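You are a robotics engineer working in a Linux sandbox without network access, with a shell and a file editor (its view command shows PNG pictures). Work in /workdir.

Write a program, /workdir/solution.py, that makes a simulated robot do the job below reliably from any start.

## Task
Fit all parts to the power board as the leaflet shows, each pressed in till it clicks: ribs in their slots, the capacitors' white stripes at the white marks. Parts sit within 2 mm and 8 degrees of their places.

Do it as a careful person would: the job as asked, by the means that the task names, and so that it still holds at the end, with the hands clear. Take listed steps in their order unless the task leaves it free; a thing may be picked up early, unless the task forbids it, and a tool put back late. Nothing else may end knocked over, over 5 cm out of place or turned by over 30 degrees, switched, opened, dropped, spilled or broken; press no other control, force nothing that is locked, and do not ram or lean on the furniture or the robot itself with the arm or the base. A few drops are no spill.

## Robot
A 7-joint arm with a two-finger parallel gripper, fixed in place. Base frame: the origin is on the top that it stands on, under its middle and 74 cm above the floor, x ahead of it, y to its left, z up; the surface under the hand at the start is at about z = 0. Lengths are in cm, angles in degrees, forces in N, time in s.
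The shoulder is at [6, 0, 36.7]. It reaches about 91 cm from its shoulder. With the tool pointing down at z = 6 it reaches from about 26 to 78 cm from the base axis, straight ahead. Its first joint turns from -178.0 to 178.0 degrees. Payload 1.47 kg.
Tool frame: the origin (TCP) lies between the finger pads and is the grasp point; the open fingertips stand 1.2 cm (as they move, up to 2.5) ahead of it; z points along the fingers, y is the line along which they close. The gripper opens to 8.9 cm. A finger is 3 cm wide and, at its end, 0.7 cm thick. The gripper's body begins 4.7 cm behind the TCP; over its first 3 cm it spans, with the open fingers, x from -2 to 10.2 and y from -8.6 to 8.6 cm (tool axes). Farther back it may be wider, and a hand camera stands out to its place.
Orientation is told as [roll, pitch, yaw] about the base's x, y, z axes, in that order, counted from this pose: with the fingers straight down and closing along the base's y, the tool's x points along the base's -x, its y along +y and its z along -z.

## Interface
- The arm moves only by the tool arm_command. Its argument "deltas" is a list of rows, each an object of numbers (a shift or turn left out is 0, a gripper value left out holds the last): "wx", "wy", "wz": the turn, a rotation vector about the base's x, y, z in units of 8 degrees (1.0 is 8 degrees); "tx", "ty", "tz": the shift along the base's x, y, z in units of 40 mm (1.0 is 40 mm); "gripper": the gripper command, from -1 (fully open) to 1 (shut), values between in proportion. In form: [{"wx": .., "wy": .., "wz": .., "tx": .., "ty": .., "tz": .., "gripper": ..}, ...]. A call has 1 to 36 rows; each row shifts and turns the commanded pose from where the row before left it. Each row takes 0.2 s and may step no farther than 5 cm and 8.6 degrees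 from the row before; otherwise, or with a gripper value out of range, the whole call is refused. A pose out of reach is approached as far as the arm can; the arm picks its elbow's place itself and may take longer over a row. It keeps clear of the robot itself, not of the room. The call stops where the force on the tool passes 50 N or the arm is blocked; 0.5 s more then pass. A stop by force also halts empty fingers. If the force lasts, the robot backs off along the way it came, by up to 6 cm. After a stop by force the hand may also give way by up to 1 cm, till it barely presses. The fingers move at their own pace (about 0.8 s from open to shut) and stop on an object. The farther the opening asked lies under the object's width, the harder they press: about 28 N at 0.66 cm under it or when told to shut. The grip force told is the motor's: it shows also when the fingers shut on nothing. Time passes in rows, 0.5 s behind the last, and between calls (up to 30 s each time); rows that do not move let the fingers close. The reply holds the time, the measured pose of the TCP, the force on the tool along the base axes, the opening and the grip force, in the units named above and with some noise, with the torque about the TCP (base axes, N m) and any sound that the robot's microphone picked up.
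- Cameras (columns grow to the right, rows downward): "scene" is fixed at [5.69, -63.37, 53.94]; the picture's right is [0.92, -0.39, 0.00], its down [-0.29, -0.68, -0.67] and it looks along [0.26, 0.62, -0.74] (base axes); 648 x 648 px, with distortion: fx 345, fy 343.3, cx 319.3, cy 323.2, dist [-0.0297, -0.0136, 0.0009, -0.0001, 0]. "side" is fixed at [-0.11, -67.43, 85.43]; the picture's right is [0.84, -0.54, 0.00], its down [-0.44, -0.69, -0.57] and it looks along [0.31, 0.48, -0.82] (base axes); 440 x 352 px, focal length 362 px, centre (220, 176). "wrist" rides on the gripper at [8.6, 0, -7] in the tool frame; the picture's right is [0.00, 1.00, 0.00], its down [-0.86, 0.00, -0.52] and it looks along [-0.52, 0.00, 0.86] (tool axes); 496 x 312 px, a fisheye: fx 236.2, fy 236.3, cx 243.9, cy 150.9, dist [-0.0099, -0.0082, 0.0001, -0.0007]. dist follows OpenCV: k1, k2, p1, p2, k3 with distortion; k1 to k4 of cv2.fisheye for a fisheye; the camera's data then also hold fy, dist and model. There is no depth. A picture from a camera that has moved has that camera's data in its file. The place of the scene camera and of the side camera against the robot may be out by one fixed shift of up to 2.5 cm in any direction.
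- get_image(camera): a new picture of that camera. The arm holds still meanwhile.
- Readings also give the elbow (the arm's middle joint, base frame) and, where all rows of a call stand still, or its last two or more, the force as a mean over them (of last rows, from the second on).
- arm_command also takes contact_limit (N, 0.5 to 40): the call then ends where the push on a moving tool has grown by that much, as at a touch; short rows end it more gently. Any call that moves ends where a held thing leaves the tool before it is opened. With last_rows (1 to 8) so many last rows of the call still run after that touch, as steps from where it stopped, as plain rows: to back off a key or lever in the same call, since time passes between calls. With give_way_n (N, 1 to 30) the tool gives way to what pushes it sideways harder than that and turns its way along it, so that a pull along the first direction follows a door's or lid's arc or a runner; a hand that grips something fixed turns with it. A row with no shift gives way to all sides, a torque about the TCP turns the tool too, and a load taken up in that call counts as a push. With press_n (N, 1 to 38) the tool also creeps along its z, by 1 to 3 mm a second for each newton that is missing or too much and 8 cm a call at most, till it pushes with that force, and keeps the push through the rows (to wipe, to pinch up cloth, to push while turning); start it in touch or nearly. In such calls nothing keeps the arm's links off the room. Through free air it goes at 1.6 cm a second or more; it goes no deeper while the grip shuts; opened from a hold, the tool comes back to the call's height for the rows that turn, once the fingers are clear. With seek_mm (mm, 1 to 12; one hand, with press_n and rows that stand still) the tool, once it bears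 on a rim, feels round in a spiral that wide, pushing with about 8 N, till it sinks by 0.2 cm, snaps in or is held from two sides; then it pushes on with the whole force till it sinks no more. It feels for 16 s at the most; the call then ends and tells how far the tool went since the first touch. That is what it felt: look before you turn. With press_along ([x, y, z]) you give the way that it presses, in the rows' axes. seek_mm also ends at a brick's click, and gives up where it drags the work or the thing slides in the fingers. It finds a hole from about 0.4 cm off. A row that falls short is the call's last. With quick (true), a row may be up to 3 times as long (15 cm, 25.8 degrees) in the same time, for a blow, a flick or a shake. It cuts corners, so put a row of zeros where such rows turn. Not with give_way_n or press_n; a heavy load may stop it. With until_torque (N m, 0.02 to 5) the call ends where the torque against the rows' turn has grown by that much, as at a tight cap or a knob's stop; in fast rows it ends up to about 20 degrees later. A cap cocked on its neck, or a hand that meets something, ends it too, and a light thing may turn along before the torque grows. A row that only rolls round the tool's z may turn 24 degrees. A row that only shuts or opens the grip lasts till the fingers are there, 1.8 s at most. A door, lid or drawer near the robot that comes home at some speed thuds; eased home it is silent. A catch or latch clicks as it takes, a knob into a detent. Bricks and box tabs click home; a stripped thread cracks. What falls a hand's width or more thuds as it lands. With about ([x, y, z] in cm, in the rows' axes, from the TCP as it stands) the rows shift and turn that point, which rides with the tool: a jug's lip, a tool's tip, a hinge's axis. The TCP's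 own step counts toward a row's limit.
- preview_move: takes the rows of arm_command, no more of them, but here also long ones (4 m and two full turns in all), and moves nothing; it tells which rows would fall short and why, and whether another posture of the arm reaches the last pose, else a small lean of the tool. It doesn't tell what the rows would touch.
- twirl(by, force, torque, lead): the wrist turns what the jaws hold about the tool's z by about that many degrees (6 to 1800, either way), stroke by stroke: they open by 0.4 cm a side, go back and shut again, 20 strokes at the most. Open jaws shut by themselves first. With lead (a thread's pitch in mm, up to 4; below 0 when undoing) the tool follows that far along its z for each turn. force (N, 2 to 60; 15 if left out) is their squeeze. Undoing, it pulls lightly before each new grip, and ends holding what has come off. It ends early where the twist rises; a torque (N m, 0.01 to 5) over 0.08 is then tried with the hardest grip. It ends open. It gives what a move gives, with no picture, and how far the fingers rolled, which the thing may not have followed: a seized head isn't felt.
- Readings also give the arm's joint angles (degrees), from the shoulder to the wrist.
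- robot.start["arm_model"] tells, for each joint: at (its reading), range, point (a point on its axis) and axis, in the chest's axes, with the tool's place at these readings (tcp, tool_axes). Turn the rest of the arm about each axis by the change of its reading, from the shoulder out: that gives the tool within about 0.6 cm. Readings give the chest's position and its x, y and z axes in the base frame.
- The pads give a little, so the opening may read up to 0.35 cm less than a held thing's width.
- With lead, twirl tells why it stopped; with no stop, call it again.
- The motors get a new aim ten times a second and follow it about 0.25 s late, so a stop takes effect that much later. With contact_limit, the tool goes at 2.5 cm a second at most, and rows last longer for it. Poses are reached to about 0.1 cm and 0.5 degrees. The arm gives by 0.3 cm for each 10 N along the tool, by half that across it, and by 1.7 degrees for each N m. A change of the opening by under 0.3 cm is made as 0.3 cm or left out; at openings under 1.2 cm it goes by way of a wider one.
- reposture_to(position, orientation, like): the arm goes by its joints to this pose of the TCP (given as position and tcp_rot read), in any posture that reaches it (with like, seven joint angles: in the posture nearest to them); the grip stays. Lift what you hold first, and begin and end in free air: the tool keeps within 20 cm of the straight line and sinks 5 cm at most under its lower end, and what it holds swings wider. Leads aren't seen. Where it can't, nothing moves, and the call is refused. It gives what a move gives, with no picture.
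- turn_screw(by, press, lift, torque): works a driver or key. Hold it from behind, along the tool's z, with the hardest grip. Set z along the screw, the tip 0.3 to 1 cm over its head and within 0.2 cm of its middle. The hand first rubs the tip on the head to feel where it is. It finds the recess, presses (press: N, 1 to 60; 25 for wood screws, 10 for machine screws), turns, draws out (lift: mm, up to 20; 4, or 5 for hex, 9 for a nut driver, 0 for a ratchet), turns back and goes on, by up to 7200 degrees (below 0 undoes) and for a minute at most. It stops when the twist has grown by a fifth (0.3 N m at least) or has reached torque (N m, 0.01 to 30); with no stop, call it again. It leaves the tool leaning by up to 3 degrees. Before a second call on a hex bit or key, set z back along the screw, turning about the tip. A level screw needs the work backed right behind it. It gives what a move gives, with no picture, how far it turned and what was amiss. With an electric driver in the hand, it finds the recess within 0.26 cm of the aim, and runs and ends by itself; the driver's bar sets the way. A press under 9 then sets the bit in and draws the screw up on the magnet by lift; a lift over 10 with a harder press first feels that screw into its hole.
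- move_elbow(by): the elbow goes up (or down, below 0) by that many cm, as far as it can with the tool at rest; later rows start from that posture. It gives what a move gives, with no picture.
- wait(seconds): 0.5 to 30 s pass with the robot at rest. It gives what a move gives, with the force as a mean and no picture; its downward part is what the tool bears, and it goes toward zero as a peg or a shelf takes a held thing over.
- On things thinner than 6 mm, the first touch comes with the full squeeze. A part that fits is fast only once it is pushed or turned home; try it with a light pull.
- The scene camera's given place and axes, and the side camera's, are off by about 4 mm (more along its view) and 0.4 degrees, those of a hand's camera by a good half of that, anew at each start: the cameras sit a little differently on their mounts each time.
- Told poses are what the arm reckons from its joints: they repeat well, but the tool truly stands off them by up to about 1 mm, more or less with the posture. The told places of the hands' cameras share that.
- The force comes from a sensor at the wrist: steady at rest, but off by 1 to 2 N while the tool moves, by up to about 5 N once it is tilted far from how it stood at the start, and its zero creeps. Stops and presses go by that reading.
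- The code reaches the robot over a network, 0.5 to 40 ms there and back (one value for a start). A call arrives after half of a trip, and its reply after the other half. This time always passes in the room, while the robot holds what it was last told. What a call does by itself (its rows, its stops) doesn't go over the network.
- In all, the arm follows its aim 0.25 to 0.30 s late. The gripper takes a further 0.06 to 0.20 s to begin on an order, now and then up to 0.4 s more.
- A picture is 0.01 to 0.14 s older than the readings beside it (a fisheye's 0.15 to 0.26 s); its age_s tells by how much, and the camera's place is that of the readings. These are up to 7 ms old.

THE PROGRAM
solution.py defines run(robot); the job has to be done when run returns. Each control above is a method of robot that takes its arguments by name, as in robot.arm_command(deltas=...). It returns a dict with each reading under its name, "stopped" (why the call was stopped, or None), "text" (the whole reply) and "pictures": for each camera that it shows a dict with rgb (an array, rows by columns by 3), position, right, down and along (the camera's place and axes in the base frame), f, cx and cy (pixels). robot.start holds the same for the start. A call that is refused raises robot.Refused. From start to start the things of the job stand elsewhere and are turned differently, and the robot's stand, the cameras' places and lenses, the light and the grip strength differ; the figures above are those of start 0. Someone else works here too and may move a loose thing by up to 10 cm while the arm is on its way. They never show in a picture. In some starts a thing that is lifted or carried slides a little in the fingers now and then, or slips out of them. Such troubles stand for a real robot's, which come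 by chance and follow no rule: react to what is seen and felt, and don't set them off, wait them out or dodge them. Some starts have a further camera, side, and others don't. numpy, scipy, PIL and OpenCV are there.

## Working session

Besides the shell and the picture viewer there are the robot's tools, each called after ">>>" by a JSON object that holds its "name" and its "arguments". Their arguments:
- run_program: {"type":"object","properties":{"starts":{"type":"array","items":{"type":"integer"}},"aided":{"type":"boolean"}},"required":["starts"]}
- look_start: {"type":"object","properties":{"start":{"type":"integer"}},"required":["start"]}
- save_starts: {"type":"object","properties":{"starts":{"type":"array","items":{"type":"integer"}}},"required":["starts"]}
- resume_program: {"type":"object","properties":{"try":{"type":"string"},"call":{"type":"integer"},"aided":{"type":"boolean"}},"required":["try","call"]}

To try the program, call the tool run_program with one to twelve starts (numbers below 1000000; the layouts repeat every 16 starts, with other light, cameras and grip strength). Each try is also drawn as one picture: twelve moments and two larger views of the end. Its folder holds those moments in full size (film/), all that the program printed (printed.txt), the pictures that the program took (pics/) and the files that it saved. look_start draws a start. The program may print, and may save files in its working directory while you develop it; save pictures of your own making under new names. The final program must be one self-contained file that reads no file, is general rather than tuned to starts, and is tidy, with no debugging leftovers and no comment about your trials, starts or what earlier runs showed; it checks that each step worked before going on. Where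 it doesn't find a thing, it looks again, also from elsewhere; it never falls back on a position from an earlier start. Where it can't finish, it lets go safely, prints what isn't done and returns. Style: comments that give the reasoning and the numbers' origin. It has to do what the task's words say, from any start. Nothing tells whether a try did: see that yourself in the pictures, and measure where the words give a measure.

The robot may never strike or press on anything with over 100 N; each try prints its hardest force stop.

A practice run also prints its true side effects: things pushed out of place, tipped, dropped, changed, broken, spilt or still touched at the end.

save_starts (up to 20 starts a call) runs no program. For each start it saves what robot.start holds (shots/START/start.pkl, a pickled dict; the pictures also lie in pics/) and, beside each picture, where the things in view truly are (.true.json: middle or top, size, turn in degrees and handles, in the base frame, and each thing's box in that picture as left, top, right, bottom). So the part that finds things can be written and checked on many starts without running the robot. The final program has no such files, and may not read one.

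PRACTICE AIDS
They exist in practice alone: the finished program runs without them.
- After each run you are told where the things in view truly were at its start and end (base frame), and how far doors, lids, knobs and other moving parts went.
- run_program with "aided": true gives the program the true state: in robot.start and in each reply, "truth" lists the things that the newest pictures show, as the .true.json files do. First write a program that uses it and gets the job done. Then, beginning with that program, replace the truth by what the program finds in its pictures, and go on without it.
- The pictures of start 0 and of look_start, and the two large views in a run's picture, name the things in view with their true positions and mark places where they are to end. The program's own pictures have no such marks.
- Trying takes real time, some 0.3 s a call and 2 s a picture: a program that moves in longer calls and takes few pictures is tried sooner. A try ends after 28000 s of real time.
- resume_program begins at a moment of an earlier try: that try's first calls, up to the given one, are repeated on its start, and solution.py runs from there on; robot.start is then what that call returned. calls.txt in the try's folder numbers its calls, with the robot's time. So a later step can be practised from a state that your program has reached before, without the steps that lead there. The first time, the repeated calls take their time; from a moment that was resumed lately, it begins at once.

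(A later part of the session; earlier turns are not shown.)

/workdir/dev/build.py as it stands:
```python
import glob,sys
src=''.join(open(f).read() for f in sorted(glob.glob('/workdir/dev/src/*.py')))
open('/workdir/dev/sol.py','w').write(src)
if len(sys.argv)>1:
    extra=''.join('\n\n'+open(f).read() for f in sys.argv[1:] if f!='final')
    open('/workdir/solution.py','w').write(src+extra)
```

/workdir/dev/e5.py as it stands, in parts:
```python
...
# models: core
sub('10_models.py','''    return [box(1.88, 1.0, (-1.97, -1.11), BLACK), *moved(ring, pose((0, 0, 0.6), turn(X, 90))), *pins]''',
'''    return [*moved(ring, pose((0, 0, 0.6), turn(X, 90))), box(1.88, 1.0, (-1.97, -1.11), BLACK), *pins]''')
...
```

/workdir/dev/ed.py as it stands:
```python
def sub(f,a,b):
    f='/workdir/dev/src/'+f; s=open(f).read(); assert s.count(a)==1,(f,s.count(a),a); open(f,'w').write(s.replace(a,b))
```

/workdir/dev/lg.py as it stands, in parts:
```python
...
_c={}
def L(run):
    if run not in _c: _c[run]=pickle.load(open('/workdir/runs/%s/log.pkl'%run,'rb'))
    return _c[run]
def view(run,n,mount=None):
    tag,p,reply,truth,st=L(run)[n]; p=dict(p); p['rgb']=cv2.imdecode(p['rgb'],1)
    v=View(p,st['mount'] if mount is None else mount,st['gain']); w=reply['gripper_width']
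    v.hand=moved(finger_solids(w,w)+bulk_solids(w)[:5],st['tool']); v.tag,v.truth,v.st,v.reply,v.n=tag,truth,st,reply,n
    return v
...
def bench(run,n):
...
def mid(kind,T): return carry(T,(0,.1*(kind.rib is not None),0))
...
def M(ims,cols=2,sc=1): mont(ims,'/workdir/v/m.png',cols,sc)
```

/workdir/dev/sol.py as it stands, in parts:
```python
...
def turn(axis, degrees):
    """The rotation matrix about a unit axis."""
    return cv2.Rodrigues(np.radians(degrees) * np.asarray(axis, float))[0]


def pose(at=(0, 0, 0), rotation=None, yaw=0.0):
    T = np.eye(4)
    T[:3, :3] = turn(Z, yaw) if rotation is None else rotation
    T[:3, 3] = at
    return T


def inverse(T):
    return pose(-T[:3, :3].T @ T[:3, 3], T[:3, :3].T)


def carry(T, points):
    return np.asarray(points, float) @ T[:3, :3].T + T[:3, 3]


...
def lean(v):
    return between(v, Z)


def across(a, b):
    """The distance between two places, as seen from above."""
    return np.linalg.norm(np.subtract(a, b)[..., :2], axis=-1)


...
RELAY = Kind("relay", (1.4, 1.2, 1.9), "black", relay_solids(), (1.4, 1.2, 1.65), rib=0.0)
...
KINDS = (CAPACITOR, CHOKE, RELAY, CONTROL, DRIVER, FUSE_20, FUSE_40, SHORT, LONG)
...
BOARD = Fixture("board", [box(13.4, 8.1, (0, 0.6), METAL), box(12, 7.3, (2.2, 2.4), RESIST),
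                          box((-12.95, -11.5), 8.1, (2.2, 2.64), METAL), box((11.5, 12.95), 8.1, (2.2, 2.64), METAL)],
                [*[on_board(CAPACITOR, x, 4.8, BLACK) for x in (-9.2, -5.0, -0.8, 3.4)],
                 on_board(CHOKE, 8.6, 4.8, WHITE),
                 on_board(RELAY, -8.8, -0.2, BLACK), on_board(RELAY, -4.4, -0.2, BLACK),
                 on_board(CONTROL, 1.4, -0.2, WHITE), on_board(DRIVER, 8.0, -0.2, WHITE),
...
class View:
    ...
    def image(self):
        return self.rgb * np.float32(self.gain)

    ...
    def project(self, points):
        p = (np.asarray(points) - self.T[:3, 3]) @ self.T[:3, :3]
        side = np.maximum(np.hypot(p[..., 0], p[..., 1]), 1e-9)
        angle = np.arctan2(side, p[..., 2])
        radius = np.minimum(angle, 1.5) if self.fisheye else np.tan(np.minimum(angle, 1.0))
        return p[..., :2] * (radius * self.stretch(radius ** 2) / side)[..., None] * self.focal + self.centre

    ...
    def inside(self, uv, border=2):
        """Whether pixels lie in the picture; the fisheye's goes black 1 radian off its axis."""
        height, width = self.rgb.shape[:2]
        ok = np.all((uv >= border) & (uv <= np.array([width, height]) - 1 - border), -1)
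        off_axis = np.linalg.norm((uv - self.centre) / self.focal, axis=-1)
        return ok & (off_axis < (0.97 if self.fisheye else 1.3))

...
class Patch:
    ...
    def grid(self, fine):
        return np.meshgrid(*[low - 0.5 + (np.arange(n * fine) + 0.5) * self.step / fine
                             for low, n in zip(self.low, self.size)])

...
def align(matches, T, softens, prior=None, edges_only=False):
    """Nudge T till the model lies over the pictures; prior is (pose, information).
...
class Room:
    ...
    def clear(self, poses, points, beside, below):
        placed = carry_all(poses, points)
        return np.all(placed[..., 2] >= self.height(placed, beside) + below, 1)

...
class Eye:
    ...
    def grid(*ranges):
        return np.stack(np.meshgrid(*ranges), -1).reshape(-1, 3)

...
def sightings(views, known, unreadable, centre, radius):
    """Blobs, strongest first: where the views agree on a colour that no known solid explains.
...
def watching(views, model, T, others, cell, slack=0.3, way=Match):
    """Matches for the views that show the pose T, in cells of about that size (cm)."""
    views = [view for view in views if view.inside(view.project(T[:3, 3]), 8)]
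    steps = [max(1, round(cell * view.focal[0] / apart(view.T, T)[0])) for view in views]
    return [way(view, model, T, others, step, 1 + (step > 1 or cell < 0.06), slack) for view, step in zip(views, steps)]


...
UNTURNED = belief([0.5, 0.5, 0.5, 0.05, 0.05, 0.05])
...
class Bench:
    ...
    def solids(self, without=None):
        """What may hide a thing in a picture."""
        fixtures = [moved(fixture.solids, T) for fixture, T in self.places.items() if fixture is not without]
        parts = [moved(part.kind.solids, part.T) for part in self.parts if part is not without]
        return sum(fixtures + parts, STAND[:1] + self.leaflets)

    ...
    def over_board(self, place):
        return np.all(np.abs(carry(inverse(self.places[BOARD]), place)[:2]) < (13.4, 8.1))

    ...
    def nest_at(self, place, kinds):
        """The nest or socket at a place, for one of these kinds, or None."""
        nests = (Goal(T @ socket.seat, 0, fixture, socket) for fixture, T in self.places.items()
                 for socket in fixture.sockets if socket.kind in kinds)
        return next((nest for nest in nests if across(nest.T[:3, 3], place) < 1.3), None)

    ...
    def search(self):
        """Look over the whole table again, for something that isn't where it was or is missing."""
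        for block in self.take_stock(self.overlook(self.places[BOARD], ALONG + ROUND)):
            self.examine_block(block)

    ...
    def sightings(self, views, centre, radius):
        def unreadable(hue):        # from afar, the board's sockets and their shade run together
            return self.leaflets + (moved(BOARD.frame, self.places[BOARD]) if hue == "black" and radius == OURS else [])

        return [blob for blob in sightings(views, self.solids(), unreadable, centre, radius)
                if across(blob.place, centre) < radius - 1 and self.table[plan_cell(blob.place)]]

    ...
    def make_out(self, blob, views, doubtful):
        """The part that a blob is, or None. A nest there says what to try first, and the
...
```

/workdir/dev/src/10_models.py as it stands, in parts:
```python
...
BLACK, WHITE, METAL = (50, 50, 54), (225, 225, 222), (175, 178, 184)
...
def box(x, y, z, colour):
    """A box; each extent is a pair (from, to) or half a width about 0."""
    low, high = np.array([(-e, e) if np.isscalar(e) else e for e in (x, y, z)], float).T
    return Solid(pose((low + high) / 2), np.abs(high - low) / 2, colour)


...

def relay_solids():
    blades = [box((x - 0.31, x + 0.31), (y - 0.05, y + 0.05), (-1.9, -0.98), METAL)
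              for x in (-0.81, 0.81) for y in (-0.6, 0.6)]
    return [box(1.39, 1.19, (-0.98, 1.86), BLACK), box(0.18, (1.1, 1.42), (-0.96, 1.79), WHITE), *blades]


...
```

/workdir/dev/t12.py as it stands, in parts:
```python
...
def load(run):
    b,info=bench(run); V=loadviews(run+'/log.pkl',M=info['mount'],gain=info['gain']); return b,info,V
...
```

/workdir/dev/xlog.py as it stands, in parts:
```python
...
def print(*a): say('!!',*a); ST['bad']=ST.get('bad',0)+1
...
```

```bash
cd /workdir; ls runs | tr '\n' ' '; du -sh runs; df -h /workdir | tail -1; sed -n 1,200p dev/src/20_vision.py
```

```text
002_start0 003_start15 004_start11 004_start15 005_start15 006_start15 007_start15 008_start15 009_start1 009_start12 009_start14 009_start2 009_start6 009_start9 010_start12 011_start1 011_start3 011_start6 011_start9 012_start1 012_start3 012_start6 012_start9 013_start1 013_start12 013_start6 014_start1 014_start12 014_start3 014_start6 015_start0 015_start10 015_start2 015_start3 015_start4 015_start5 015_start7 015_start8 016_start16 016_start21 016_start25 016_start27 016_start30 016_start31 017_start17 017_start19 017_start22 017_start25 017_start26 017_start28 017_start29 017_start31 018_start29 019_start29 020_start28 021_start31 022_start31 023_start32 023_start35 023_start38 023_start42 023_start45 023_start47 3.5G	runs
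/dev/vda        252G  5.1G   77G   7% /


# --------------------------------------------------------------------------- vision

def blur(image, sigma):
    return cv2.GaussianBlur(image, (0, 0), sigma)


def slopes_of(image):
    return [cv2.Sobel(image, -1, *order, ksize=1, scale=0.5) for order in ((1, 0), (0, 1))]


def grow(mask, pixels):
    size = 2 * int(round(pixels)) + 1
    return cv2.dilate(mask.astype(np.uint8), cv2.getStructuringElement(cv2.MORPH_ELLIPSE, (size, size))) > 0


def fill(image, known, sigma):
    """The image carried on smoothly from its known pixels into the others."""
    known = known.astype(np.float32)
    total, weight = 1e-9 * TABLE.astype(np.float32), 1e-9
    for scale, share in ((1, 1), (3, 1e-2), (8, 1e-4)):
        total = total + share * blur(image * known[..., None], sigma * scale)
        weight = weight + share * blur(known, sigma * scale)[..., None]
    return total / weight


def hue_mask(image, hue):
    """The pixels that show a part's colour. The limits lie midway between its ratios of red
    and blue to green and those of the table (0.9, 1.12)."""
    r, g, b = np.moveaxis(image + 8, -1, 0)
    r, b = r / g, b / g
    if hue == "blue":
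        return (b > 1.45) & (r < 1.0)
    if hue == "green":
        return (r < 0.7) & (b < 0.8)
    if hue == "pure green":     # midway between a terminal block's (0.6) and the bluer board's (0.75)
        return (r < 0.7) & (b < 0.66)
    if hue == "copper":
        return (r > 1.2) & (b < 0.9)
    if hue == "yellow":
        return (r > 0.9) & (r <= 1.2) & (b < 0.7)
    if hue == "red":
        return (r > 1.35) & (b >= 0.9)
    return (r > 0.87) & (r < 1.15) & (b > 0.9) & (b < 1.25) & (g < np.where(b < 1.08 * r, 110, 62))


class View:
    """A picture with its camera. mount corrects the told place of the hand's camera."""

    def __init__(self, picture, mount=np.eye(4), gain=1.0):
        axes = np.array([picture["right"], picture["down"], picture["along"]], float).T
        self.told = pose(picture["position"], Rotation.from_matrix(axes).as_matrix())
        self.T = self.told @ mount
        self.rgb = picture["rgb"]
        self.gain = gain
        self.focal = np.array([picture["f"], picture.get("fy", picture["f"])])
        self.centre = np.array([picture["cx"], picture["cy"]])
        self.fisheye = picture.get("model") == "fisheye"
        self.k = np.array(picture.get("dist", np.zeros(5)), float)
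        self.hand = []      # the hand's solids, in the base frame

    @property
    def image(self):
        return self.rgb * np.float32(self.gain)

    def stretch(self, square):
        """The lens's radial distortion (its tangential terms stay under half a pixel)."""
        terms = self.k[:4] if self.fisheye else self.k[[0, 1, 4]]
        return np.polyval(np.r_[terms[::-1], 1], square)

    def project(self, points):
        p = (np.asarray(points) - self.T[:3, 3]) @ self.T[:3, :3]
        side = np.maximum(np.hypot(p[..., 0], p[..., 1]), 1e-9)
        angle = np.arctan2(side, p[..., 2])
        radius = np.minimum(angle, 1.5) if self.fisheye else np.tan(np.minimum(angle, 1.0))
        return p[..., :2] * (radius * self.stretch(radius ** 2) / side)[..., None] * self.focal + self.centre

    def rays(self, u, v):
        """Unit rays through pixels, in the base frame."""
        x, y = (u - self.centre[0]) / self.focal[0], (v - self.centre[1]) / self.focal[1]
        seen = radius = np.maximum(np.hypot(x, y), 1e-9)
        for _ in range(3):
            radius = seen / self.stretch(radius ** 2)
        angle = radius if self.fisheye else np.arctan(radius)
        side = np.sin(angle) / seen
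        return np.stack([x * side, y * side, np.cos(angle)], -1) @ self.T[:3, :3].T

    def inside(self, uv, border=2):
        """Whether pixels lie in the picture; the fisheye's goes black 1 radian off its axis."""
        height, width = self.rgb.shape[:2]
        ok = np.all((uv >= border) & (uv <= np.array([width, height]) - 1 - border), -1)
        off_axis = np.linalg.norm((uv - self.centre) / self.focal, axis=-1)
        return ok & (off_axis < (0.97 if self.fisheye else 1.3))

    def open_sight(self):
        """The pixels that show the room, well clear of the hand."""
        whole = Patch(self)
        return whole.valid & ~grow(np.isfinite(whole.depth_of(self.hand)), 8)

    def sample(self, image, points, outside=np.nan):
        """An image's values where points appear in it."""
        uv = self.project(points)
        u, v = np.moveaxis(np.clip(uv + 0.5, 0, np.subtract(image.shape[::-1], 1)).astype(int), -1, 0)
        return np.where(self.inside(uv), image[v, u], outside)


class Patch:
    """A window of a view round some points, in cells of `step` pixels with `fine` rays a side."""

    def __init__(self, view, points=None, margin=0, step=1, fine=1):
        self.view, self.step, self.fine = view, step, fine
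        size = np.array(view.rgb.shape[1::-1])
        uv = np.array([0 * size, size]) if points is None else view.project(points.reshape(-1, 3))
        self.low = np.clip(uv.min(0) - margin, 0, size - 4 * step).astype(int)
        cells = np.maximum((np.minimum(uv.max(0) + margin, size) - self.low) // step, 4).astype(int)
        (u0, v0), (u1, v1) = self.low, self.low + cells * step
        self.size = tuple(cells)
        self.image = self.shrink(view.rgb[v0:v1, u0:u1] * np.float32(view.gain))
        self.origin = view.T[:3, 3]
        grid = self.grid(1)
        self.valid = view.inside(np.stack(grid, -1))
        self.centre_rays = view.rays(*grid)
        rays = view.rays(*self.grid(fine)) if fine > 1 else self.centre_rays
        self.rays = np.ascontiguousarray(np.moveaxis(rays, -1, 0), np.float32)

    def grid(self, fine):
        return np.meshgrid(*[low - 0.5 + (np.arange(n * fine) + 0.5) * self.step / fine
                             for low, n in zip(self.low, self.size)])

    def shrink(self, image):
        return cv2.resize(image, self.size, interpolation=cv2.INTER_AREA)

    def render(self, model, T):
        """The depth of the model along each ray, and the number of the face met (-1: none)."""
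        back = inverse(T)
        origin = carry(back, self.origin)
        rays = np.tensordot(back[:3, :3].astype(np.float32), self.rays, 1)
        uv = (self.view.project(carry(T, model.corners)) - self.low + 0.5) * self.fine / self.step
        low, high = uv.min(1), uv.max(1)
        bulge = 1 + 0.1 * (high - low).max(1, keepdims=True)    # the lens bends long edges
        windows = np.maximum(np.hstack([low - bulge, high + bulge]), 0).astype(int)
        depth = np.full(rays.shape[1:], np.inf, np.float32)
        faces = np.full(rays.shape[1:], -1)
        for n, (solid, (u0, v0, u1, v1)) in enumerate(zip(model.solids, windows)):
            so_far = depth[v0:v1, u0:u1]
            if so_far.size:
                t, face = solid.hit(origin, rays[:, v0:v1, u0:u1])
                nearer = t < so_far
                np.copyto(so_far, t, where=nearer)
                np.copyto(faces[v0:v1, u0:u1], model.faces[n][face], where=nearer)
        if model is CAPACITOR:
            side = faces == 0
            upward = T[2, :2] @ (origin[:2, None] + rays[:2, side] * depth[side]) / model.half[0]
            faces[side] = len(model.colours) - 1 - np.clip(upward * BANDS, 0, BANDS - 1).astype(int)
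        return depth, faces

    def nearest(self, depth):
        """The least depth in each cell."""
        if self.fine == 1:
            return depth
        return cv2.erode(depth, np.ones((self.fine, self.fine), np.uint8), anchor=(0, 0))[::self.fine, ::self.fine]

    def depth_of(self, solids):
        if not solids:
            return np.full(self.valid.shape, np.inf, np.float32)
        return self.nearest(self.render(Model(solids), np.eye(4))[0])


class Match(Patch):
    """A patch made ready for laying a model over it near the pose T.

    others: solids that may hide it. slack: how far (cm) it may be from T.
    """

    def __init__(self, view, model, T, others=(), step=1, fine=1, slack=0.3):
        self.range = np.linalg.norm(T[:3, 3] - view.T[:3, 3])
        self.cell = step * self.range / view.focal[0]       # cm to a cell, at the thing
        super().__init__(view, carry(T, model.corners), step * (4 + slack / self.cell), step, fine)
        self.model = model
        hand = self.depth_of(view.hand)         # the fingers may also be behind what they hold
        self.front = cv2.erode(np.minimum(self.depth_of(list(others)), hand), np.ones((3, 3), np.uint8))
        self.valid &= ~grow(hand < self.range - 4, 2 / step)
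        # What lies behind the thing is guessed from round it, but never from its own colour.
        covered = np.isfinite(self.nearest(self.render(model, T)[0]))
        if isinstance(model, Kind):
            covered |= hue_mask(self.image, model.hue) & np.isinf(self.front)
        covered = grow(covered, max(1, 2 / step))
        self.behind = np.where(covered[..., None], fill(self.image, ~covered & self.valid, 1.5), self.image)
        # How many cells a ray's turn moves its picture, to the right and downward.
        r = self.centre_rays
        down, right = np.gradient(r, axis=0), np.gradient(r, axis=1)
        self.per_turn = [n / np.sum(n * d, -1, keepdims=True)
                         for n, d in ((np.cross(down, r), right), (np.cross(right, r), down))]

    def paint(self, faces):
        """The picture that the model would give, each face as bright as it is seen to be."""
        nominal = self.model.colours
        colours = np.vstack([0.75 * nominal, np.zeros((1, 3), np.float32)])
        on = faces >= 0
```

```bash
cd /workdir; sed -n 200,340p dev/src/20_vision.py
```

```text
        on = faces >= 0
        which = faces[on]
        rows, columns = np.nonzero(on)
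        rows, columns = rows // self.fine, columns // self.fine
        seen = self.visible[rows, columns].astype(np.float32)
        count = np.bincount(which, seen, len(nominal))[:, None] + 0.5 * self.fine ** 2
        rest = self.behind * (1 - self.shrink(on.astype(np.float32)))[..., None]
        softness = 0.8 / self.step      # the lens's own blur is about 0.8 pixels
        for _ in range(2):
            left = (self.image - blur(self.shrink(colours[faces]) + rest, softness))[rows, columns]
            change = np.stack([np.bincount(which, left[:, c] * seen, len(nominal)) for c in range(3)], 1)
            wanted = colours[:-1] + change / count
            # Shade and sheen change a face's brightness and pale it, but leave its hue.
            lit = nominal * np.clip(np.sum(wanted * nominal, 1) / np.sum(nominal ** 2, 1), 0.25, 1.5)[:, None]
            play = 3 + 0.16 * lit.mean(1, keepdims=True)
            colours[:-1] = np.clip(wanted, lit - play, lit + 1.3 * play)
        return blur(self.shrink(colours[faces]) + rest, softness)

    def compare(self, T, soften=0.0, edges_only=False):
        """Gauss-Newton terms (H, g) for nudging T, and the areas of misfit that Fit tells of."""
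        depth, faces = self.render(self.model, T)
        depth = self.nearest(depth)
        on = np.isfinite(depth)
        reach = 2 * int(2.5 + 2 * soften) + 1
        depth = np.where(on, depth, cv2.erode(depth, np.ones((reach, reach), np.uint8)))
        self.visible = self.valid & (self.front > np.minimum(depth, 1e3) - 0.15) | self.valid & np.isinf(depth)
        painted = self.paint(faces)
        error = (self.image - painted) * self.visible[..., None]
        hidden = self.valid & ~self.visible
        bare = self.misfit(self.image - self.behind)
        left = np.where(hidden, bare, self.misfit(error))
        own = self.visible & np.isfinite(depth)         # the model's cells and a rim round them
        a, b = (np.array(slopes_of(blur(image, 0.6)))[:, own].ravel() for image in (painted, self.image))
        areas = np.array([left.sum(), left[own].sum(), bare[own].sum(), on[own].sum(), a @ b, a @ a, b @ b]) * self.cell ** 2
        if soften:
            error, painted = blur(error, soften), blur(painted, soften)
        if edges_only:
            error = error - blur(error, 3 + 2 * soften)
        slopes = slopes_of(painted)
        use = own & (np.sum(slopes[0] ** 2 + slopes[1] ** 2, -1) > 4)
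        error, far = error[use], depth[use][:, None]
        arm = self.origin + self.centre_rays[use] * far - T[:3, 3]
        flows = [np.hstack([d[use], np.cross(arm, d[use])]) / far for d in self.per_turn]
        weight = 1 - self.misfit(error)
        J = -sum(s[use][:, :, None] * f[:, None, :] for s, f in zip(slopes, flows)).reshape(-1, 6)
        # Neighbouring cells err alike, so each counts as if its noise were 60 levels.
        weighted = J.T * np.repeat(weight, error.shape[1]) / 60.0 ** 2
        return weighted @ J, weighted @ error.ravel(), areas

    def details(self, T, rim):
        """The fine detail of the model and of the picture, and the cells rim cm inside the model's outline."""
        self.compare(T)
        faces = self.render(self.model, T)[1]
        inner = self.visible & ~grow(self.shrink(np.float32(faces < 0)) > 0.5, rim / self.cell)
        shades = self.model.colours * np.resize(np.float32([0.6, 0.6, 1]), len(self.model.colours))[:, None]
        images = [np.log(image + 20) for image in (blur(self.shrink(shades[faces]), 0.8), self.image)]
        return *[image - blur(image, 0.7 / self.cell) for image in images], inner

    def slid_into_place(self, T, within):
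        """T shifted along the table, by up to so many cm, to where the details agree best.
        Rows of rims offer many false fits, which small steps never get out of."""
        model, picture, inner = self.details(T, 0.3)
        n = int(within / self.cell) + 1
        picture = np.pad(picture * self.visible[..., None], [(n, n), (n, n), (0, 0)])
        best = cv2.minMaxLoc(cv2.matchTemplate(picture, model * inner[..., None], cv2.TM_CCORR))[3]
        middle = np.array([axis[inner].mean() for axis in self.grid(1)]) if inner.any() else self.low
        rays = np.array([self.view.rays(*uv) for uv in (middle, middle + (np.array(best) - n) * self.step)])
        before, after = rays / rays[:, 2:] * (T[2, 3] + 2 - self.origin[2])
        return shifted(T, after - before)

    @staticmethod
    def misfit(error):
        """0 to 1 for each cell: half at an error of 30 levels."""
        square = np.mean(error ** 2, -1)
        return square / (square + 30.0 ** 2)


class Outline(Match):
    """A match by the part's colour and by black alone. Shade and sheen can't mislead it,
    so it finds its way from further off."""

    def __init__(self, view, model, T, others, *sizes):
        super().__init__(view, model, T, others, *sizes)
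        (u0, v0), (u1, v1) = self.low, self.low + np.multiply(self.size, self.step)
        self.image = self.shrink(self.marks(blur(view.image[v0:v1, u0:u1], 0.6)))
        known = Model(list(others))
        faces = self.render(known, np.eye(4))[1]
        explained = self.shrink(self.marks(known.colours)[faces] * (faces >= 0)[..., None])
        self.behind = self.image * (cv2.dilate(explained, np.ones((3, 3), np.uint8)) > 0)

    def marks(self, image):
        own, black = hue_mask(image, self.model.hue), hue_mask(image, "black")
        return np.float32(np.stack([70 * own, 30 * black], -1))

    def paint(self, faces):
        on = np.float32(faces >= 0)
        marks = self.shrink(self.marks(self.model.colours)[faces] * on[..., None])
        return blur(marks + self.behind * (1 - self.shrink(on))[..., None], 0.5)


class Fit:
    """A pose with its information matrix. left: the area (square cm) that stays unexplained.
    area: how much of the model is in sight. share: its misfit, against the bare background's.
    edges: how well the model's edges and the picture's agree, as a correlation."""

    def __init__(self, T, H, areas):
        self.T, self.H, self.left, self.area = T, H, areas[0], areas[3]
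        self.share = (areas[1] + 0.1) / (areas[2] + 0.1)
        self.edges = areas[4] / np.sqrt(areas[5] * areas[6] + 1)


def belief(sigmas, axes=np.eye(3)):
    """The information matrix of standard errors (3 in cm, 3 in degrees) along given axes."""
    both = np.kron(np.eye(2), axes)
    return both @ np.diag(1 / np.r_[sigmas[:3], np.radians(sigmas[3:])] ** 2) @ both.T


def align(matches, T, softens, prior=None, edges_only=False):
    """Nudge T till the model lies over the pictures; prior is (pose, information).

    Edges that don't match yet make the steps fall short, so steps that keep going the
    same way are lengthened.
    """
    boost, last = 1, None
    for soften in softens:
        terms = [m.compare(T, soften, edges_only) for m in matches]
        seen, g, areas = (sum(t) for t in zip(*terms))
        H = belief([1, 1, 1, 30, 30, 30])
        if prior is not None:
            H, g = H + prior[1], g + prior[1] @ offset(prior[0], T)
        step = np.linalg.solve(H + seen, g)
        if last is not None:
            onward = (step @ seen @ last) / (last @ seen @ last + 1e-9)
            boost = min(2 * boost, 8) if onward > 0.6 else max(boost / 2, 1) if onward > 0 else 1
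        last, step = step, np.linalg.solve(H + seen / boost, g)
        T = nudged(T, step / max(1, np.linalg.norm(step[:3]) / 0.8, np.linalg.norm(step[3:]) / 0.35))
    return Fit(T, seen, areas)
```

```bash
cd /workdir/dev; python3 build.py; cat > t98.py <<'E'
# relay readings, true and ghost: python3 t98.py OUT runs
from lg import *
import lg,sys,re,sol
from multiprocessing import Pool
cv2.setNumThreads(1)
REC=[]
_al=sol.align
def al(m,T,softens,*a,**k):
    f=_al(m,T,softens,*a,**k)
    if tuple(softens)==(0.5,0,0,0): REC.append(f)
    return f
sol.align=al
def one(run):
    out=[]; done=[]
    for line in open('/workdir/runs/%s/log.txt'%run):
        m=re.search(r'EXAMINE \[(.*?)\] #(\d+)-(\d+)',line)
        if not m: continue
        place=np.array(m[1].split(),float); a=int(m[2])
        if int(m[3])-a<2: continue
        vs=[view(run,n) for n in range(a,a+3)]
        b=bench(run,a); b.parts=[p for p in b.parts if p.socket or p.kind is not RELAY]
        for x in b.sightings(vs,place,9):
            if x.hue!='black' or x.strength<.36 or sum(across(x.place,d)<2 for d in done)>=2: continue
            done.append(x.place); REC.clear(); b.make_out(x,vs,[])
            for f in REC:
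                tr=[t for v in vs for t in v.truth if t['name']=='relay']
                d=min([np.linalg.norm(mid(RELAY,f.T)-t['centre']) for t in tr]+[99])
                out.append(dict(run=run,n=a,T=f.T,share=f.share,edges=f.edges,area=f.area,d=d,s=x.strength,board=b.over_board(x.place)))
    lg._c.clear(); return out
if __name__=='__main__':
    R=sum(Pool(2).map(one,sys.argv[2:],1),[]); pickle.dump(R,open(sys.argv[1],'wb'))
E
time timeout 570 python3 t98.py /tmp/r98a.pkl 023_start35 023_start45 023_start38 023_start32 2>&1 | tail -3
```

```text
real	2m48.663s
user	5m8.755s
sys	0m3.677s
```

```bash
cd /workdir/dev; time timeout 575 python3 t98.py /tmp/r98b.pkl 023_start42 023_start47 017_start17 017_start19 017_start22 017_start25 017_start26 017_start28 017_start29 017_start31 2>&1 | tail -3
cat > t99.py <<'E'
import pickle,numpy as np,glob
import matplotlib; matplotlib.use('Agg'); import matplotlib.pyplot as plt
R=sum([pickle.load(open(f,'rb')) for f in glob.glob('/tmp/r98?.pkl')],[])
R=[r for r in R if -.5<r['T'][2,3]<8.5]
plt.figure(figsize=(8,6))
for r in R:
    c='g' if r['d']<.4 else 'b' if r['d']<2 else 'r'
    plt.plot(r['share'],r['edges'],c+('o' if r['area']>15 else 'x'),ms=4)
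plt.xlim(0,.9); plt.ylim(0,1); plt.grid(); plt.savefig('/workdir/v/m.png'); print(len(R))
for r in R:
    if r['share']<.5 and r['edges']>.45 and not(r['d']<.4 and r['edges']>.72 and r['share']<.38): print(r['run'][1:],r['n'],r['T'][:3,3].round(1),'sh %.2f e %.2f a %.0f d %.1f s %.2f'%(r['share'],r['edges'],r['area'],r['d'],r['s']),r['board'])
E
python3 t99.py
```

```text
real	2m1.357s
user	3m35.146s
sys	0m3.488s
Traceback (most recent call last):
  File "/workdir/dev/t99.py", line 2, in <module>
    import matplotlib; matplotlib.use('Agg'); import matplotlib.pyplot as plt
    ^^^^^^^^^^^^^^^^^
ModuleNotFoundError: No module named 'matplotlib'
```

```bash
cd /workdir/dev; cat > t99.py <<'E'
import pickle,numpy as np,glob
R=sum([pickle.load(open(f,'rb')) for f in glob.glob('/tmp/r98?.pkl')],[])
R=[r for r in R if -.5<r['T'][2,3]<8.5]; print(len(R),sum(r['d']<.4 for r in R))
for r in sorted(R,key=lambda r:r['share']):
    if (r['share']<.55 and r['edges']>.4 or r['d']<.4) and not(r['d']<.4 and r['edges']>.72 and r['share']<.38): print(r['run'][1:],r['n'],r['T'][:3,3].round(1),'sh %.2f e %.2f a %.0f d %.1f s %.2f'%(r['share'],r['edges'],r['area'],r['d'],r['s']),'B'*int(r['board']),'up' if r['T'][2,2]>.9 else '')
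E
python3 t99.py
```

```text
144 42
17_start31 28 [ 47.5 -11.7   1.2] sh 0.13 e 0.93 a 36 d 0.9 s 0.58  
23_start32 92 [ 21.  -13.5   1.4] sh 0.16 e 0.80 a 36 d 0.9 s 0.64  
17_start29 158 [ 77.2 -15.7   1.2] sh 0.18 e 0.89 a 37 d 0.8 s 0.63  
17_start25 84 [23.5 -8.4  2. ] sh 0.21 e 0.57 a 33 d 47.7 s 0.55  
17_start17 191 [-11.1 -44.1   1.6] sh 0.21 e 0.51 a 37 d 45.7 s 0.59  
17_start17 191 [-11.1 -44.1   1.5] sh 0.22 e 0.53 a 37 d 45.7 s 0.59  
17_start25 84 [23.5 -8.4  2. ] sh 0.22 e 0.51 a 34 d 47.7 s 0.55  
23_start38 77 [ 56.5 -27.1   1.2] sh 0.25 e 0.43 a 18 d 10.9 s 0.47  
17_start26 82 [62.7 17.2 -0.1] sh 0.26 e 0.47 a 27 d 17.4 s 0.36  
23_start38 104 [ 62.6 -26.6   0.9] sh 0.27 e 0.51 a 18 d 5.9 s 0.41  
17_start29 76 [ 60.7 -32.3   1. ] sh 0.27 e 0.56 a 20 d 22.7 s 0.47  
23_start45 79 [ -6.4 -18.2   1.8] sh 0.27 e 0.61 a 35 d 52.4 s 0.52  
23_start35 201 [23.3 -1.2  1.6] sh 0.28 e 0.52 a 34 d 52.2 s 0.55  
23_start35 201 [23.3 -1.2  1.6] sh 0.29 e 0.51 a 34 d 52.2 s 0.55  
23_start35 117 [22.  57.5  3. ] sh 0.29 e 0.61 a 35 d 0.1 s 0.66  up
17_start29 126 [ -4.2 -18.5   1. ] sh 0.29 e 0.60 a 35 d 76.3 s 0.53  
23_start35 117 [22.  57.5  3. ] sh 0.29 e 0.60 a 35 d 0.1 s 0.66  up
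23_start35 15 [24.9 67.9  0.9] sh 0.30 e 0.61 a 20 d 11.0 s 0.39  
17_start29 126 [ -4.3 -18.4   0.2] sh 0.31 e 0.50 a 33 d 76.5 s 0.53  
23_start35 124 [22.  57.6  3.1] sh 0.31 e 0.64 a 37 d 0.1 s 0.66  up
23_start35 124 [22.  57.6  3.1] sh 0.32 e 0.62 a 37 d 0.1 s 0.66  up
23_start42 32 [72.6 24.6  1.5] sh 0.33 e 0.59 a 20 d 26.2 s 0.42  
17_start17 74 [-19.8 -52.1   1.7] sh 0.33 e 0.63 a 33 d 63.9 s 0.51  
17_start26 76 [61.1 18.7  0.5] sh 0.33 e 0.52 a 21 d 15.3 s 0.38  
23_start32 89 [ 20.9 -13.5   1.4] sh 0.33 e 0.43 a 38 d 1.0 s 0.63  
23_start42 32 [72.2 24.8  1.1] sh 0.34 e 0.60 a 22 d 25.7 s 0.42  
17_start26 38 [73.1 24.7  1. ] sh 0.35 e 0.56 a 22 d 26.7 s 0.42  
23_start35 232 [54.9 19.4  8.1] sh 0.35 e 0.44 a 36 d 37.1 s 0.58  
17_start17 74 [-19.8 -52.1   1.7] sh 0.35 e 0.56 a 33 d 63.8 s 0.51  
23_start42 119 [  5.3 -20.5   1. ] sh 0.36 e 0.59 a 33 d 60.2 s 0.49  
23_start35 42 [24.6 68.4  1.1] sh 0.37 e 0.44 a 21 d 11.1 s 0.40  
17_start26 26 [70.1 22.1  1.3] sh 0.37 e 0.54 a 20 d 23.6 s 0.42  
23_start35 169 [54.5 18.6  7.5] sh 0.37 e 0.51 a 38 d 37.4 s 0.58  
17_start26 26 [72.3 24.8  1. ] sh 0.37 e 0.59 a 21 d 25.9 s 0.45  
23_start45 79 [ -5.8 -18.5   1. ] sh 0.38 e 0.44 a 35 d 51.8 s 0.52  
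23_start42 119 [  5.6 -20.1   1.6] sh 0.38 e 0.55 a 35 d 59.6 s 0.49  
17_start26 82 [66.4 19.3  1.1] sh 0.38 e 0.63 a 23 d 20.3 s 0.42  
17_start29 104 [ 13.4 -49.5   7.2] sh 0.39 e 0.41 a 31 d 71.1 s 0.58  
23_start35 232 [54.3 17.8  8. ] sh 0.39 e 0.50 a 39 d 38.0 s 0.58  
17_start26 26 [72.3 25.   1.1] sh 0.41 e 0.52 a 22 d 25.9 s 0.45  
23_start35 15 [24.9 67.7  1.7] sh 0.41 e 0.57 a 26 d 10.6 s 0.39  
17_start26 82 [66.9 18.7  1.3] sh 0.42 e 0.52 a 23 d 20.9 s 0.42  
23_start35 169 [53.8 18.1  6.9] sh 0.44 e 0.41 a 38 d 37.4 s 0.69  
23_start35 184 [22.1 57.3  3. ] sh 0.44 e 0.37 a 36 d 0.3 s 0.38  up
23_start45 97 [ 16.6 -52.3   5.6] sh 0.45 e 0.47 a 21 d 36.5 s 0.46  
23_start35 85 [46.8 57.5  2. ] sh 0.45 e 0.52 a 36 d 24.6 s 0.38  
23_start35 406 [26.4 32.4  0. ] sh 0.49 e 0.45 a 23 d 19.5 s 0.37 B 
23_start35 247 [28.4 61.1  1.3] sh 0.52 e 0.54 a 13 d 7.5 s 0.50  
```

```bash
cd /workdir/dev; cat > t100.py <<'E'
from lg import *
ims=[]
def face(v,T,origin,ex,ey,w,h,res=.01):
    u,t=np.meshgrid(np.arange(-w,w,res),np.arange(h,-h,-res)); P=carry(T,np.array(origin)+u[...,None]*ex+t[...,None]*ey)
    uv=v.project(P).astype(np.float32); return cv2.remap(v.image.clip(0,255).astype(np.uint8),uv[...,0],uv[...,1],cv2.INTER_CUBIC)[...,::-1].copy()
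for run in ('023_start35','023_start42','023_start47'):
    c=[]
    for n in range(len(L(run))):
        for t in L(run)[n][3]:
            if t['name']=='relay' and t['tilt']<=1:
                v=view(run,n); R=turn(Z,t['yaw']); T=pose(np.array(t['centre'])-R@(0,.1,0),R); s=v.T[:3,3]-T[:3,3]
                if v.inside(v.project(T[:3,3]),30) and not v.st['held']: c.append((np.linalg.norm(s)+lean(s)/5,n,T))
    for _,n,T in sorted(c,key=lambda c:c[0])[:3]:
        v=view(run,n); b=bench(run,n); b.parts=[]; f=align(watching([v],RELAY,T,b.solids(),.05),T,(1,.5,0,0,0),(T,UNTURNED))
        im=face(v,f.T,(0,0,1.86),X,Y,1.7,1.5)
        for k in np.arange(-1.5,1.6,.5): cv2.line(im,(int(170+k*100),0),(int(170+k*100),8),(0,0,255)); cv2.line(im,(0,int(150-k*100)),(8,int(150-k*100)),(0,0,255))
        ims.append(im)
M(ims,3)
E
python3 t100.py
```

```text
(no output)
```

View /workdir/v/m.png

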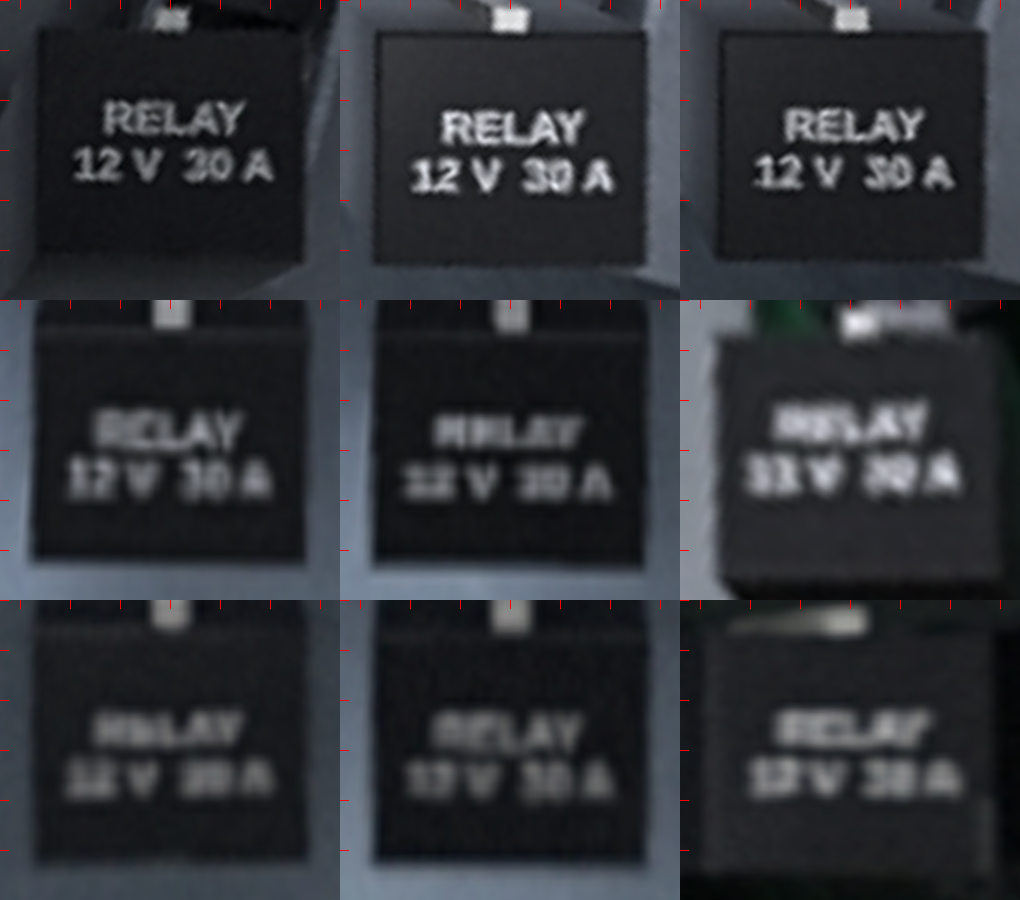

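```bash
cd /workdir/dev; cp -r src src_bak12; cat > /tmp/e.py <<'E'
from ed import sub
sub('10_models.py','''def relay_solids():
''','''def relay_solids():
    """The case, the rib, four blades, and the lettering on top as three pale strips."""
''')
sub('10_models.py','''    return [box(1.39, 1.19, (-0.98, 1.86), BLACK), box(0.18, (1.1, 1.42), (-0.96, 1.79), WHITE), *blades]''',
'''    words = [box(x, y, (1.8, 1.87), (135, 135, 137))
             for x, y in ((0.7, (0.05, 0.38)), ((-1, -0.14), (-0.45, -0.12)), ((0.14, 1), (-0.45, -0.12)))]
    return [box(1.39, 1.19, (-0.98, 1.86), BLACK), box(0.18, (1.1, 1.42), (-0.96, 1.79), WHITE), *blades, *words]''')
E
PYTHONPATH=. python3 /tmp/e.py; python3 build.py; mkdir -p /tmp/old98; mv /tmp/r98?.pkl /tmp/old98/; time timeout 570 python3 t98.py /tmp/r98a.pkl 023_start35 023_start45 023_start38 023_start32 023_start42 023_start47 017_start17 017_start19 017_start22 017_start25 017_start26 017_start28 017_start29 017_start31 2>&1 | tail -3; python3 t99.py | head -40
```

```text
143 41
17_start31 28 [ 47.5 -11.7   1.2] sh 0.13 e 0.93 a 36 d 0.9 s 0.58  
17_start25 84 [23.5 -8.4  2.1] sh 0.21 e 0.56 a 33 d 47.7 s 0.55  
17_start17 191 [-11.1 -44.1   1.6] sh 0.21 e 0.51 a 37 d 45.7 s 0.59  
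17_start17 191 [-11.1 -44.1   1.5] sh 0.22 e 0.54 a 36 d 45.8 s 0.59  
17_start25 84 [23.5 -8.4  2. ] sh 0.22 e 0.51 a 34 d 47.7 s 0.55  
17_start29 76 [ 60.7 -32.3   1. ] sh 0.24 e 0.59 a 20 d 22.6 s 0.47  
23_start38 77 [ 56.9 -27.    1.4] sh 0.25 e 0.51 a 16 d 10.5 s 0.47  
23_start45 79 [ -6.4 -18.2   1.8] sh 0.27 e 0.60 a 35 d 52.4 s 0.52  
23_start35 201 [23.3 -1.2  1.7] sh 0.28 e 0.52 a 34 d 52.2 s 0.55  
17_start26 82 [63.  17.   0.2] sh 0.28 e 0.49 a 26 d 17.7 s 0.36  
23_start35 201 [23.3 -1.2  1.6] sh 0.29 e 0.51 a 34 d 52.2 s 0.55  
17_start25 88 [12.  56.5  1.2] sh 0.29 e 0.86 a 39 d 0.9 s 0.43  
17_start29 126 [ -4.2 -18.5   1. ] sh 0.29 e 0.60 a 35 d 76.4 s 0.53  
23_start45 79 [ -6.3 -18.2   1.7] sh 0.30 e 0.57 a 34 d 52.3 s 0.52  
23_start35 15 [24.9 67.9  1. ] sh 0.31 e 0.60 a 20 d 10.9 s 0.39  
17_start26 76 [60.8 18.9  0.4] sh 0.32 e 0.41 a 19 d 15.0 s 0.38  
23_start42 32 [72.9 24.4  1.1] sh 0.33 e 0.59 a 22 d 26.3 s 0.42  
17_start17 74 [-19.8 -52.1   1.7] sh 0.33 e 0.63 a 33 d 63.9 s 0.51  
23_start35 169 [54.9 19.4  7.6] sh 0.33 e 0.54 a 37 d 37.0 s 0.58  
23_start32 89 [ 20.9 -13.5   1.4] sh 0.33 e 0.43 a 38 d 1.0 s 0.63  
17_start26 26 [69.4 21.7  1.1] sh 0.34 e 0.58 a 19 d 23.0 s 0.42  
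23_start35 232 [54.6 18.2  8.1] sh 0.35 e 0.53 a 38 d 37.9 s 0.58  
23_start35 42 [24.5 68.3  1.1] sh 0.35 e 0.47 a 20 d 11.1 s 0.40  
17_start17 74 [-19.8 -52.1   1.7] sh 0.35 e 0.56 a 33 d 63.8 s 0.51  
23_start42 119 [  5.5 -20.2   1.7] sh 0.37 e 0.57 a 36 d 59.7 s 0.49  
17_start26 26 [72.3 24.8  1.1] sh 0.37 e 0.60 a 21 d 25.9 s 0.45  
17_start26 38 [72.4 24.5  1. ] sh 0.37 e 0.46 a 21 d 25.9 s 0.42  
23_start35 232 [54.4 18.6  7.5] sh 0.38 e 0.50 a 38 d 37.4 s 0.58  
23_start35 169 [54.5 18.7  7.5] sh 0.38 e 0.50 a 39 d 37.4 s 0.58  
17_start26 26 [73.  24.6  1.1] sh 0.39 e 0.54 a 21 d 26.6 s 0.45  
23_start35 15 [24.8 68.6  1.5] sh 0.39 e 0.50 a 25 d 11.5 s 0.39  
23_start42 119 [  5.7 -20.8   1.7] sh 0.40 e 0.43 a 32 d 60.1 s 0.49  
17_start26 82 [66.9 19.2  1.1] sh 0.41 e 0.56 a 22 d 20.8 s 0.42  
17_start26 82 [66.4 19.3  1.1] sh 0.41 e 0.57 a 23 d 20.3 s 0.42  
23_start35 184 [22.7 57.2  2.8] sh 0.46 e 0.44 a 37 d 0.9 s 0.38  
23_start35 15 [22.  57.9  3.1] sh 0.46 e 0.38 a 38 d 0.2 s 0.37  up
23_start35 169 [53.8 17.7  7.5] sh 0.46 e 0.40 a 39 d 37.8 s 0.69  
23_start35 406 [26.5 32.3  0.2] sh 0.47 e 0.44 a 23 d 19.5 s 0.37 B 
23_start35 85 [46.9 58.2  2.2] sh 0.48 e 0.52 a 30 d 24.9 s 0.38  
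real	3m58.186s
user	7m30.335s
sys	0m2.836s
```

```bash
cd /workdir/dev; cat > t101.py <<'E'
from lg import *
import lg,re,sys
for run in sys.argv[1:]:
    txt=open('/workdir/runs/%s/log.txt'%run).read(); n=int(re.search(r'SURVEY #(\d+)',txt)[1])
    b=bench(run,n); B=b.places[BOARD]; c=B[:3,3]
    tr={tuple(np.round(t['centre'])) for k in range(n) for t in L(run)[k][3] if t['name']=='relay'}
    def promise(x):
        far=across(x.place,c); shade=b.nest_at(x.place,KINDS) is not None
        return x.strength-far/100-max(far-40,0)/20-max(x.place[2]-3.5,0)/10-.2*shade
    bl=sorted([x for x in b.blobs if x.hue=='black' and across(x.place,c)<53 and np.linalg.norm(x.place-[6,0,36.7])<93],key=lambda x:-promise(x))
    print(run[1:],len(bl),'known',sum(p.kind is RELAY for p in b.parts),'true',[tuple(carry(inverse(B),t)[:2].round().astype(int).tolist()) for t in tr])
    isr=[min([across(x.place,t) for t in tr]+[99])<2.5 for x in bl]; last=max([i for i,r in enumerate(isr) if r]+[0])
    print('   ',' '.join('%s(%d,%d,%.0f)%.2f'%('*'*int(r),*carry(inverse(B),x.place),x.strength) for x,r in list(zip(bl,isr))[:last+2]))
    lg._c.clear()
E
python3 t101.py 023_start{32,35,38,42,45,47} 017_start{17,19,22,25,26,28,29,31}
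```

```text
23_start32 45 known 0 true [(-15, -6), (-5, -22)]
    *(-4,-21,1)0.59 *(-15,-5,1)0.51 (13,-5,2)0.33 (-12,3,1)0.19 (-16,-2,4)0.19 (-17,3,2)0.05 (37,-10,2)0.26 (25,-6,4)0.21 (27,-6,2)0.13 (-21,5,2)0.06 (-22,8,2)0.05 (-28,20,1)0.15 (-9,2,6)0.12 (-10,-1,6)0.13 (-25,5,2)0.04 (-31,7,1)0.09 (26,-1,1)0.04 (41,-3,3)0.25 (30,-3,1)0.06 (-16,0,6)0.12 (23,-13,5)0.08 *(-15,-6,6)0.09 (19,-15,2)0.12
23_start35 49 known 0 true [(-7, -10), (-17, -12)]
    *(-6,-9,2)0.61 *(-16,-12,3)0.63 (-11,-7,1)0.30
23_start38 37 known 0 true [(-8, -13), (-30, -12)]
    *(-8,-13,2)0.60 (-12,1,1)0.21 *(-30,-12,1)0.40 (2,-38,3)0.35
23_start42 35 known 0 true [(-13, -20), (-8, -13)]
    *(-8,-13,1)0.49 *(-13,-19,1)0.53 (-13,0,2)0.27 (-14,2,4)0.26 (-12,-6,1)0.17 (-20,7,1)0.24 (-16,0,1)0.17 (-16,-5,1)0.11 (-5,-6,5)0.06 (-24,5,2)0.10 (-23,-1,2)0.07 (20,-3,4)0.11 (-15,-2,5)0.10 (-21,7,5)0.18 (26,-2,4)0.12 (-27,-1,2)0.23 (-15,8,6)0.11 *(-13,-18,6)0.17 (-21,-6,2)0.13
23_start45 46 known 0 true [(-36, -20), (-40, -13)]
    (-12,1,2)0.24 *(-35,-19,1)0.48 (-12,-5,2)0.17 (38,-10,1)0.40 (-15,1,5)0.20 (37,-6,4)0.28 (20,17,1)0.10 (21,17,3)0.11 (-12,0,6)0.14 (25,4,4)0.11 *(-40,-13,1)0.38 (21,20,3)0.08
23_start47 46 known 0 true [(-12, -13), (-11, -23)]
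    *(-11,-23,1)0.45 *(-11,-12,1)0.33 (-13,1,2)0.24
17_start17 34 known 0 true [(-34, 10), (-12, -14)]
    *(-11,-13,1)0.59 (-23,-15,2)0.37 *(-34,10,1)0.41 (-12,-4,1)0.16 (-12,-5,6)0.19 (-21,0,2)0.04 (23,6,2)0.06 (28,2,3)0.09 (-33,-2,1)0.09 (39,-9,2)0.18 (0,-6,6)0.06 (-29,10,4)0.06 (-17,-10,5)0.06 (-9,1,6)0.07 (27,0,6)0.15 (-33,5,4)0.05 (25,5,5)0.09 (26,2,6)0.12 (-28,-11,2)0.12 *(-34,9,6)0.19 (-19,0,6)0.05
17_start19 45 known 0 true [(-7, -10), (-17, -12)]
    *(-16,-12,3)0.63 *(-6,-9,2)0.45 (-11,-7,1)0.21
17_start22 37 known 1 true [(-8, -13), (-30, -12)]
    *(-8,-13,1)0.58 (-19,-8,3)0.25
17_start25 43 known 0 true [(-8, -15), (-26, -21)]
    (38,-10,2)0.54 *(-25,-20,1)0.45 (12,2,1)0.23 (12,0,1)0.22 (12,-4,1)0.22 *(-7,-14,1)0.22 (-12,-2,1)0.14
17_start26 52 known 0 true [(-14, -20), (-8, -13)]
    *(-8,-13,2)0.58 *(-13,-19,1)0.52 (-14,1,2)0.40
17_start28 31 known 0 true [(-5, -13), (-15, -3)]
    *(-15,-3,2)0.65 *(-4,-12,2)0.55 (14,-3,3)0.29
17_start29 45 known 0 true [(-36, -20), (-40, -13)]
    *(-35,-19,2)0.47 (39,-10,1)0.37 (24,2,2)0.18 (25,-1,2)0.17 (-11,-37,3)0.27 (30,3,2)0.17 (32,0,2)0.15 (3,-41,2)0.34 (26,-5,2)0.07 (21,18,1)0.08 (-10,-34,5)0.26 *(-40,-13,1)0.35 (-11,12,5)0.06
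17_start31 43 known 0 true [(-12, -13), (-11, -23)]
    (-13,1,2)0.22 *(-10,-23,1)0.33 *(-11,-12,1)0.24 (-12,-4,1)0.19
```

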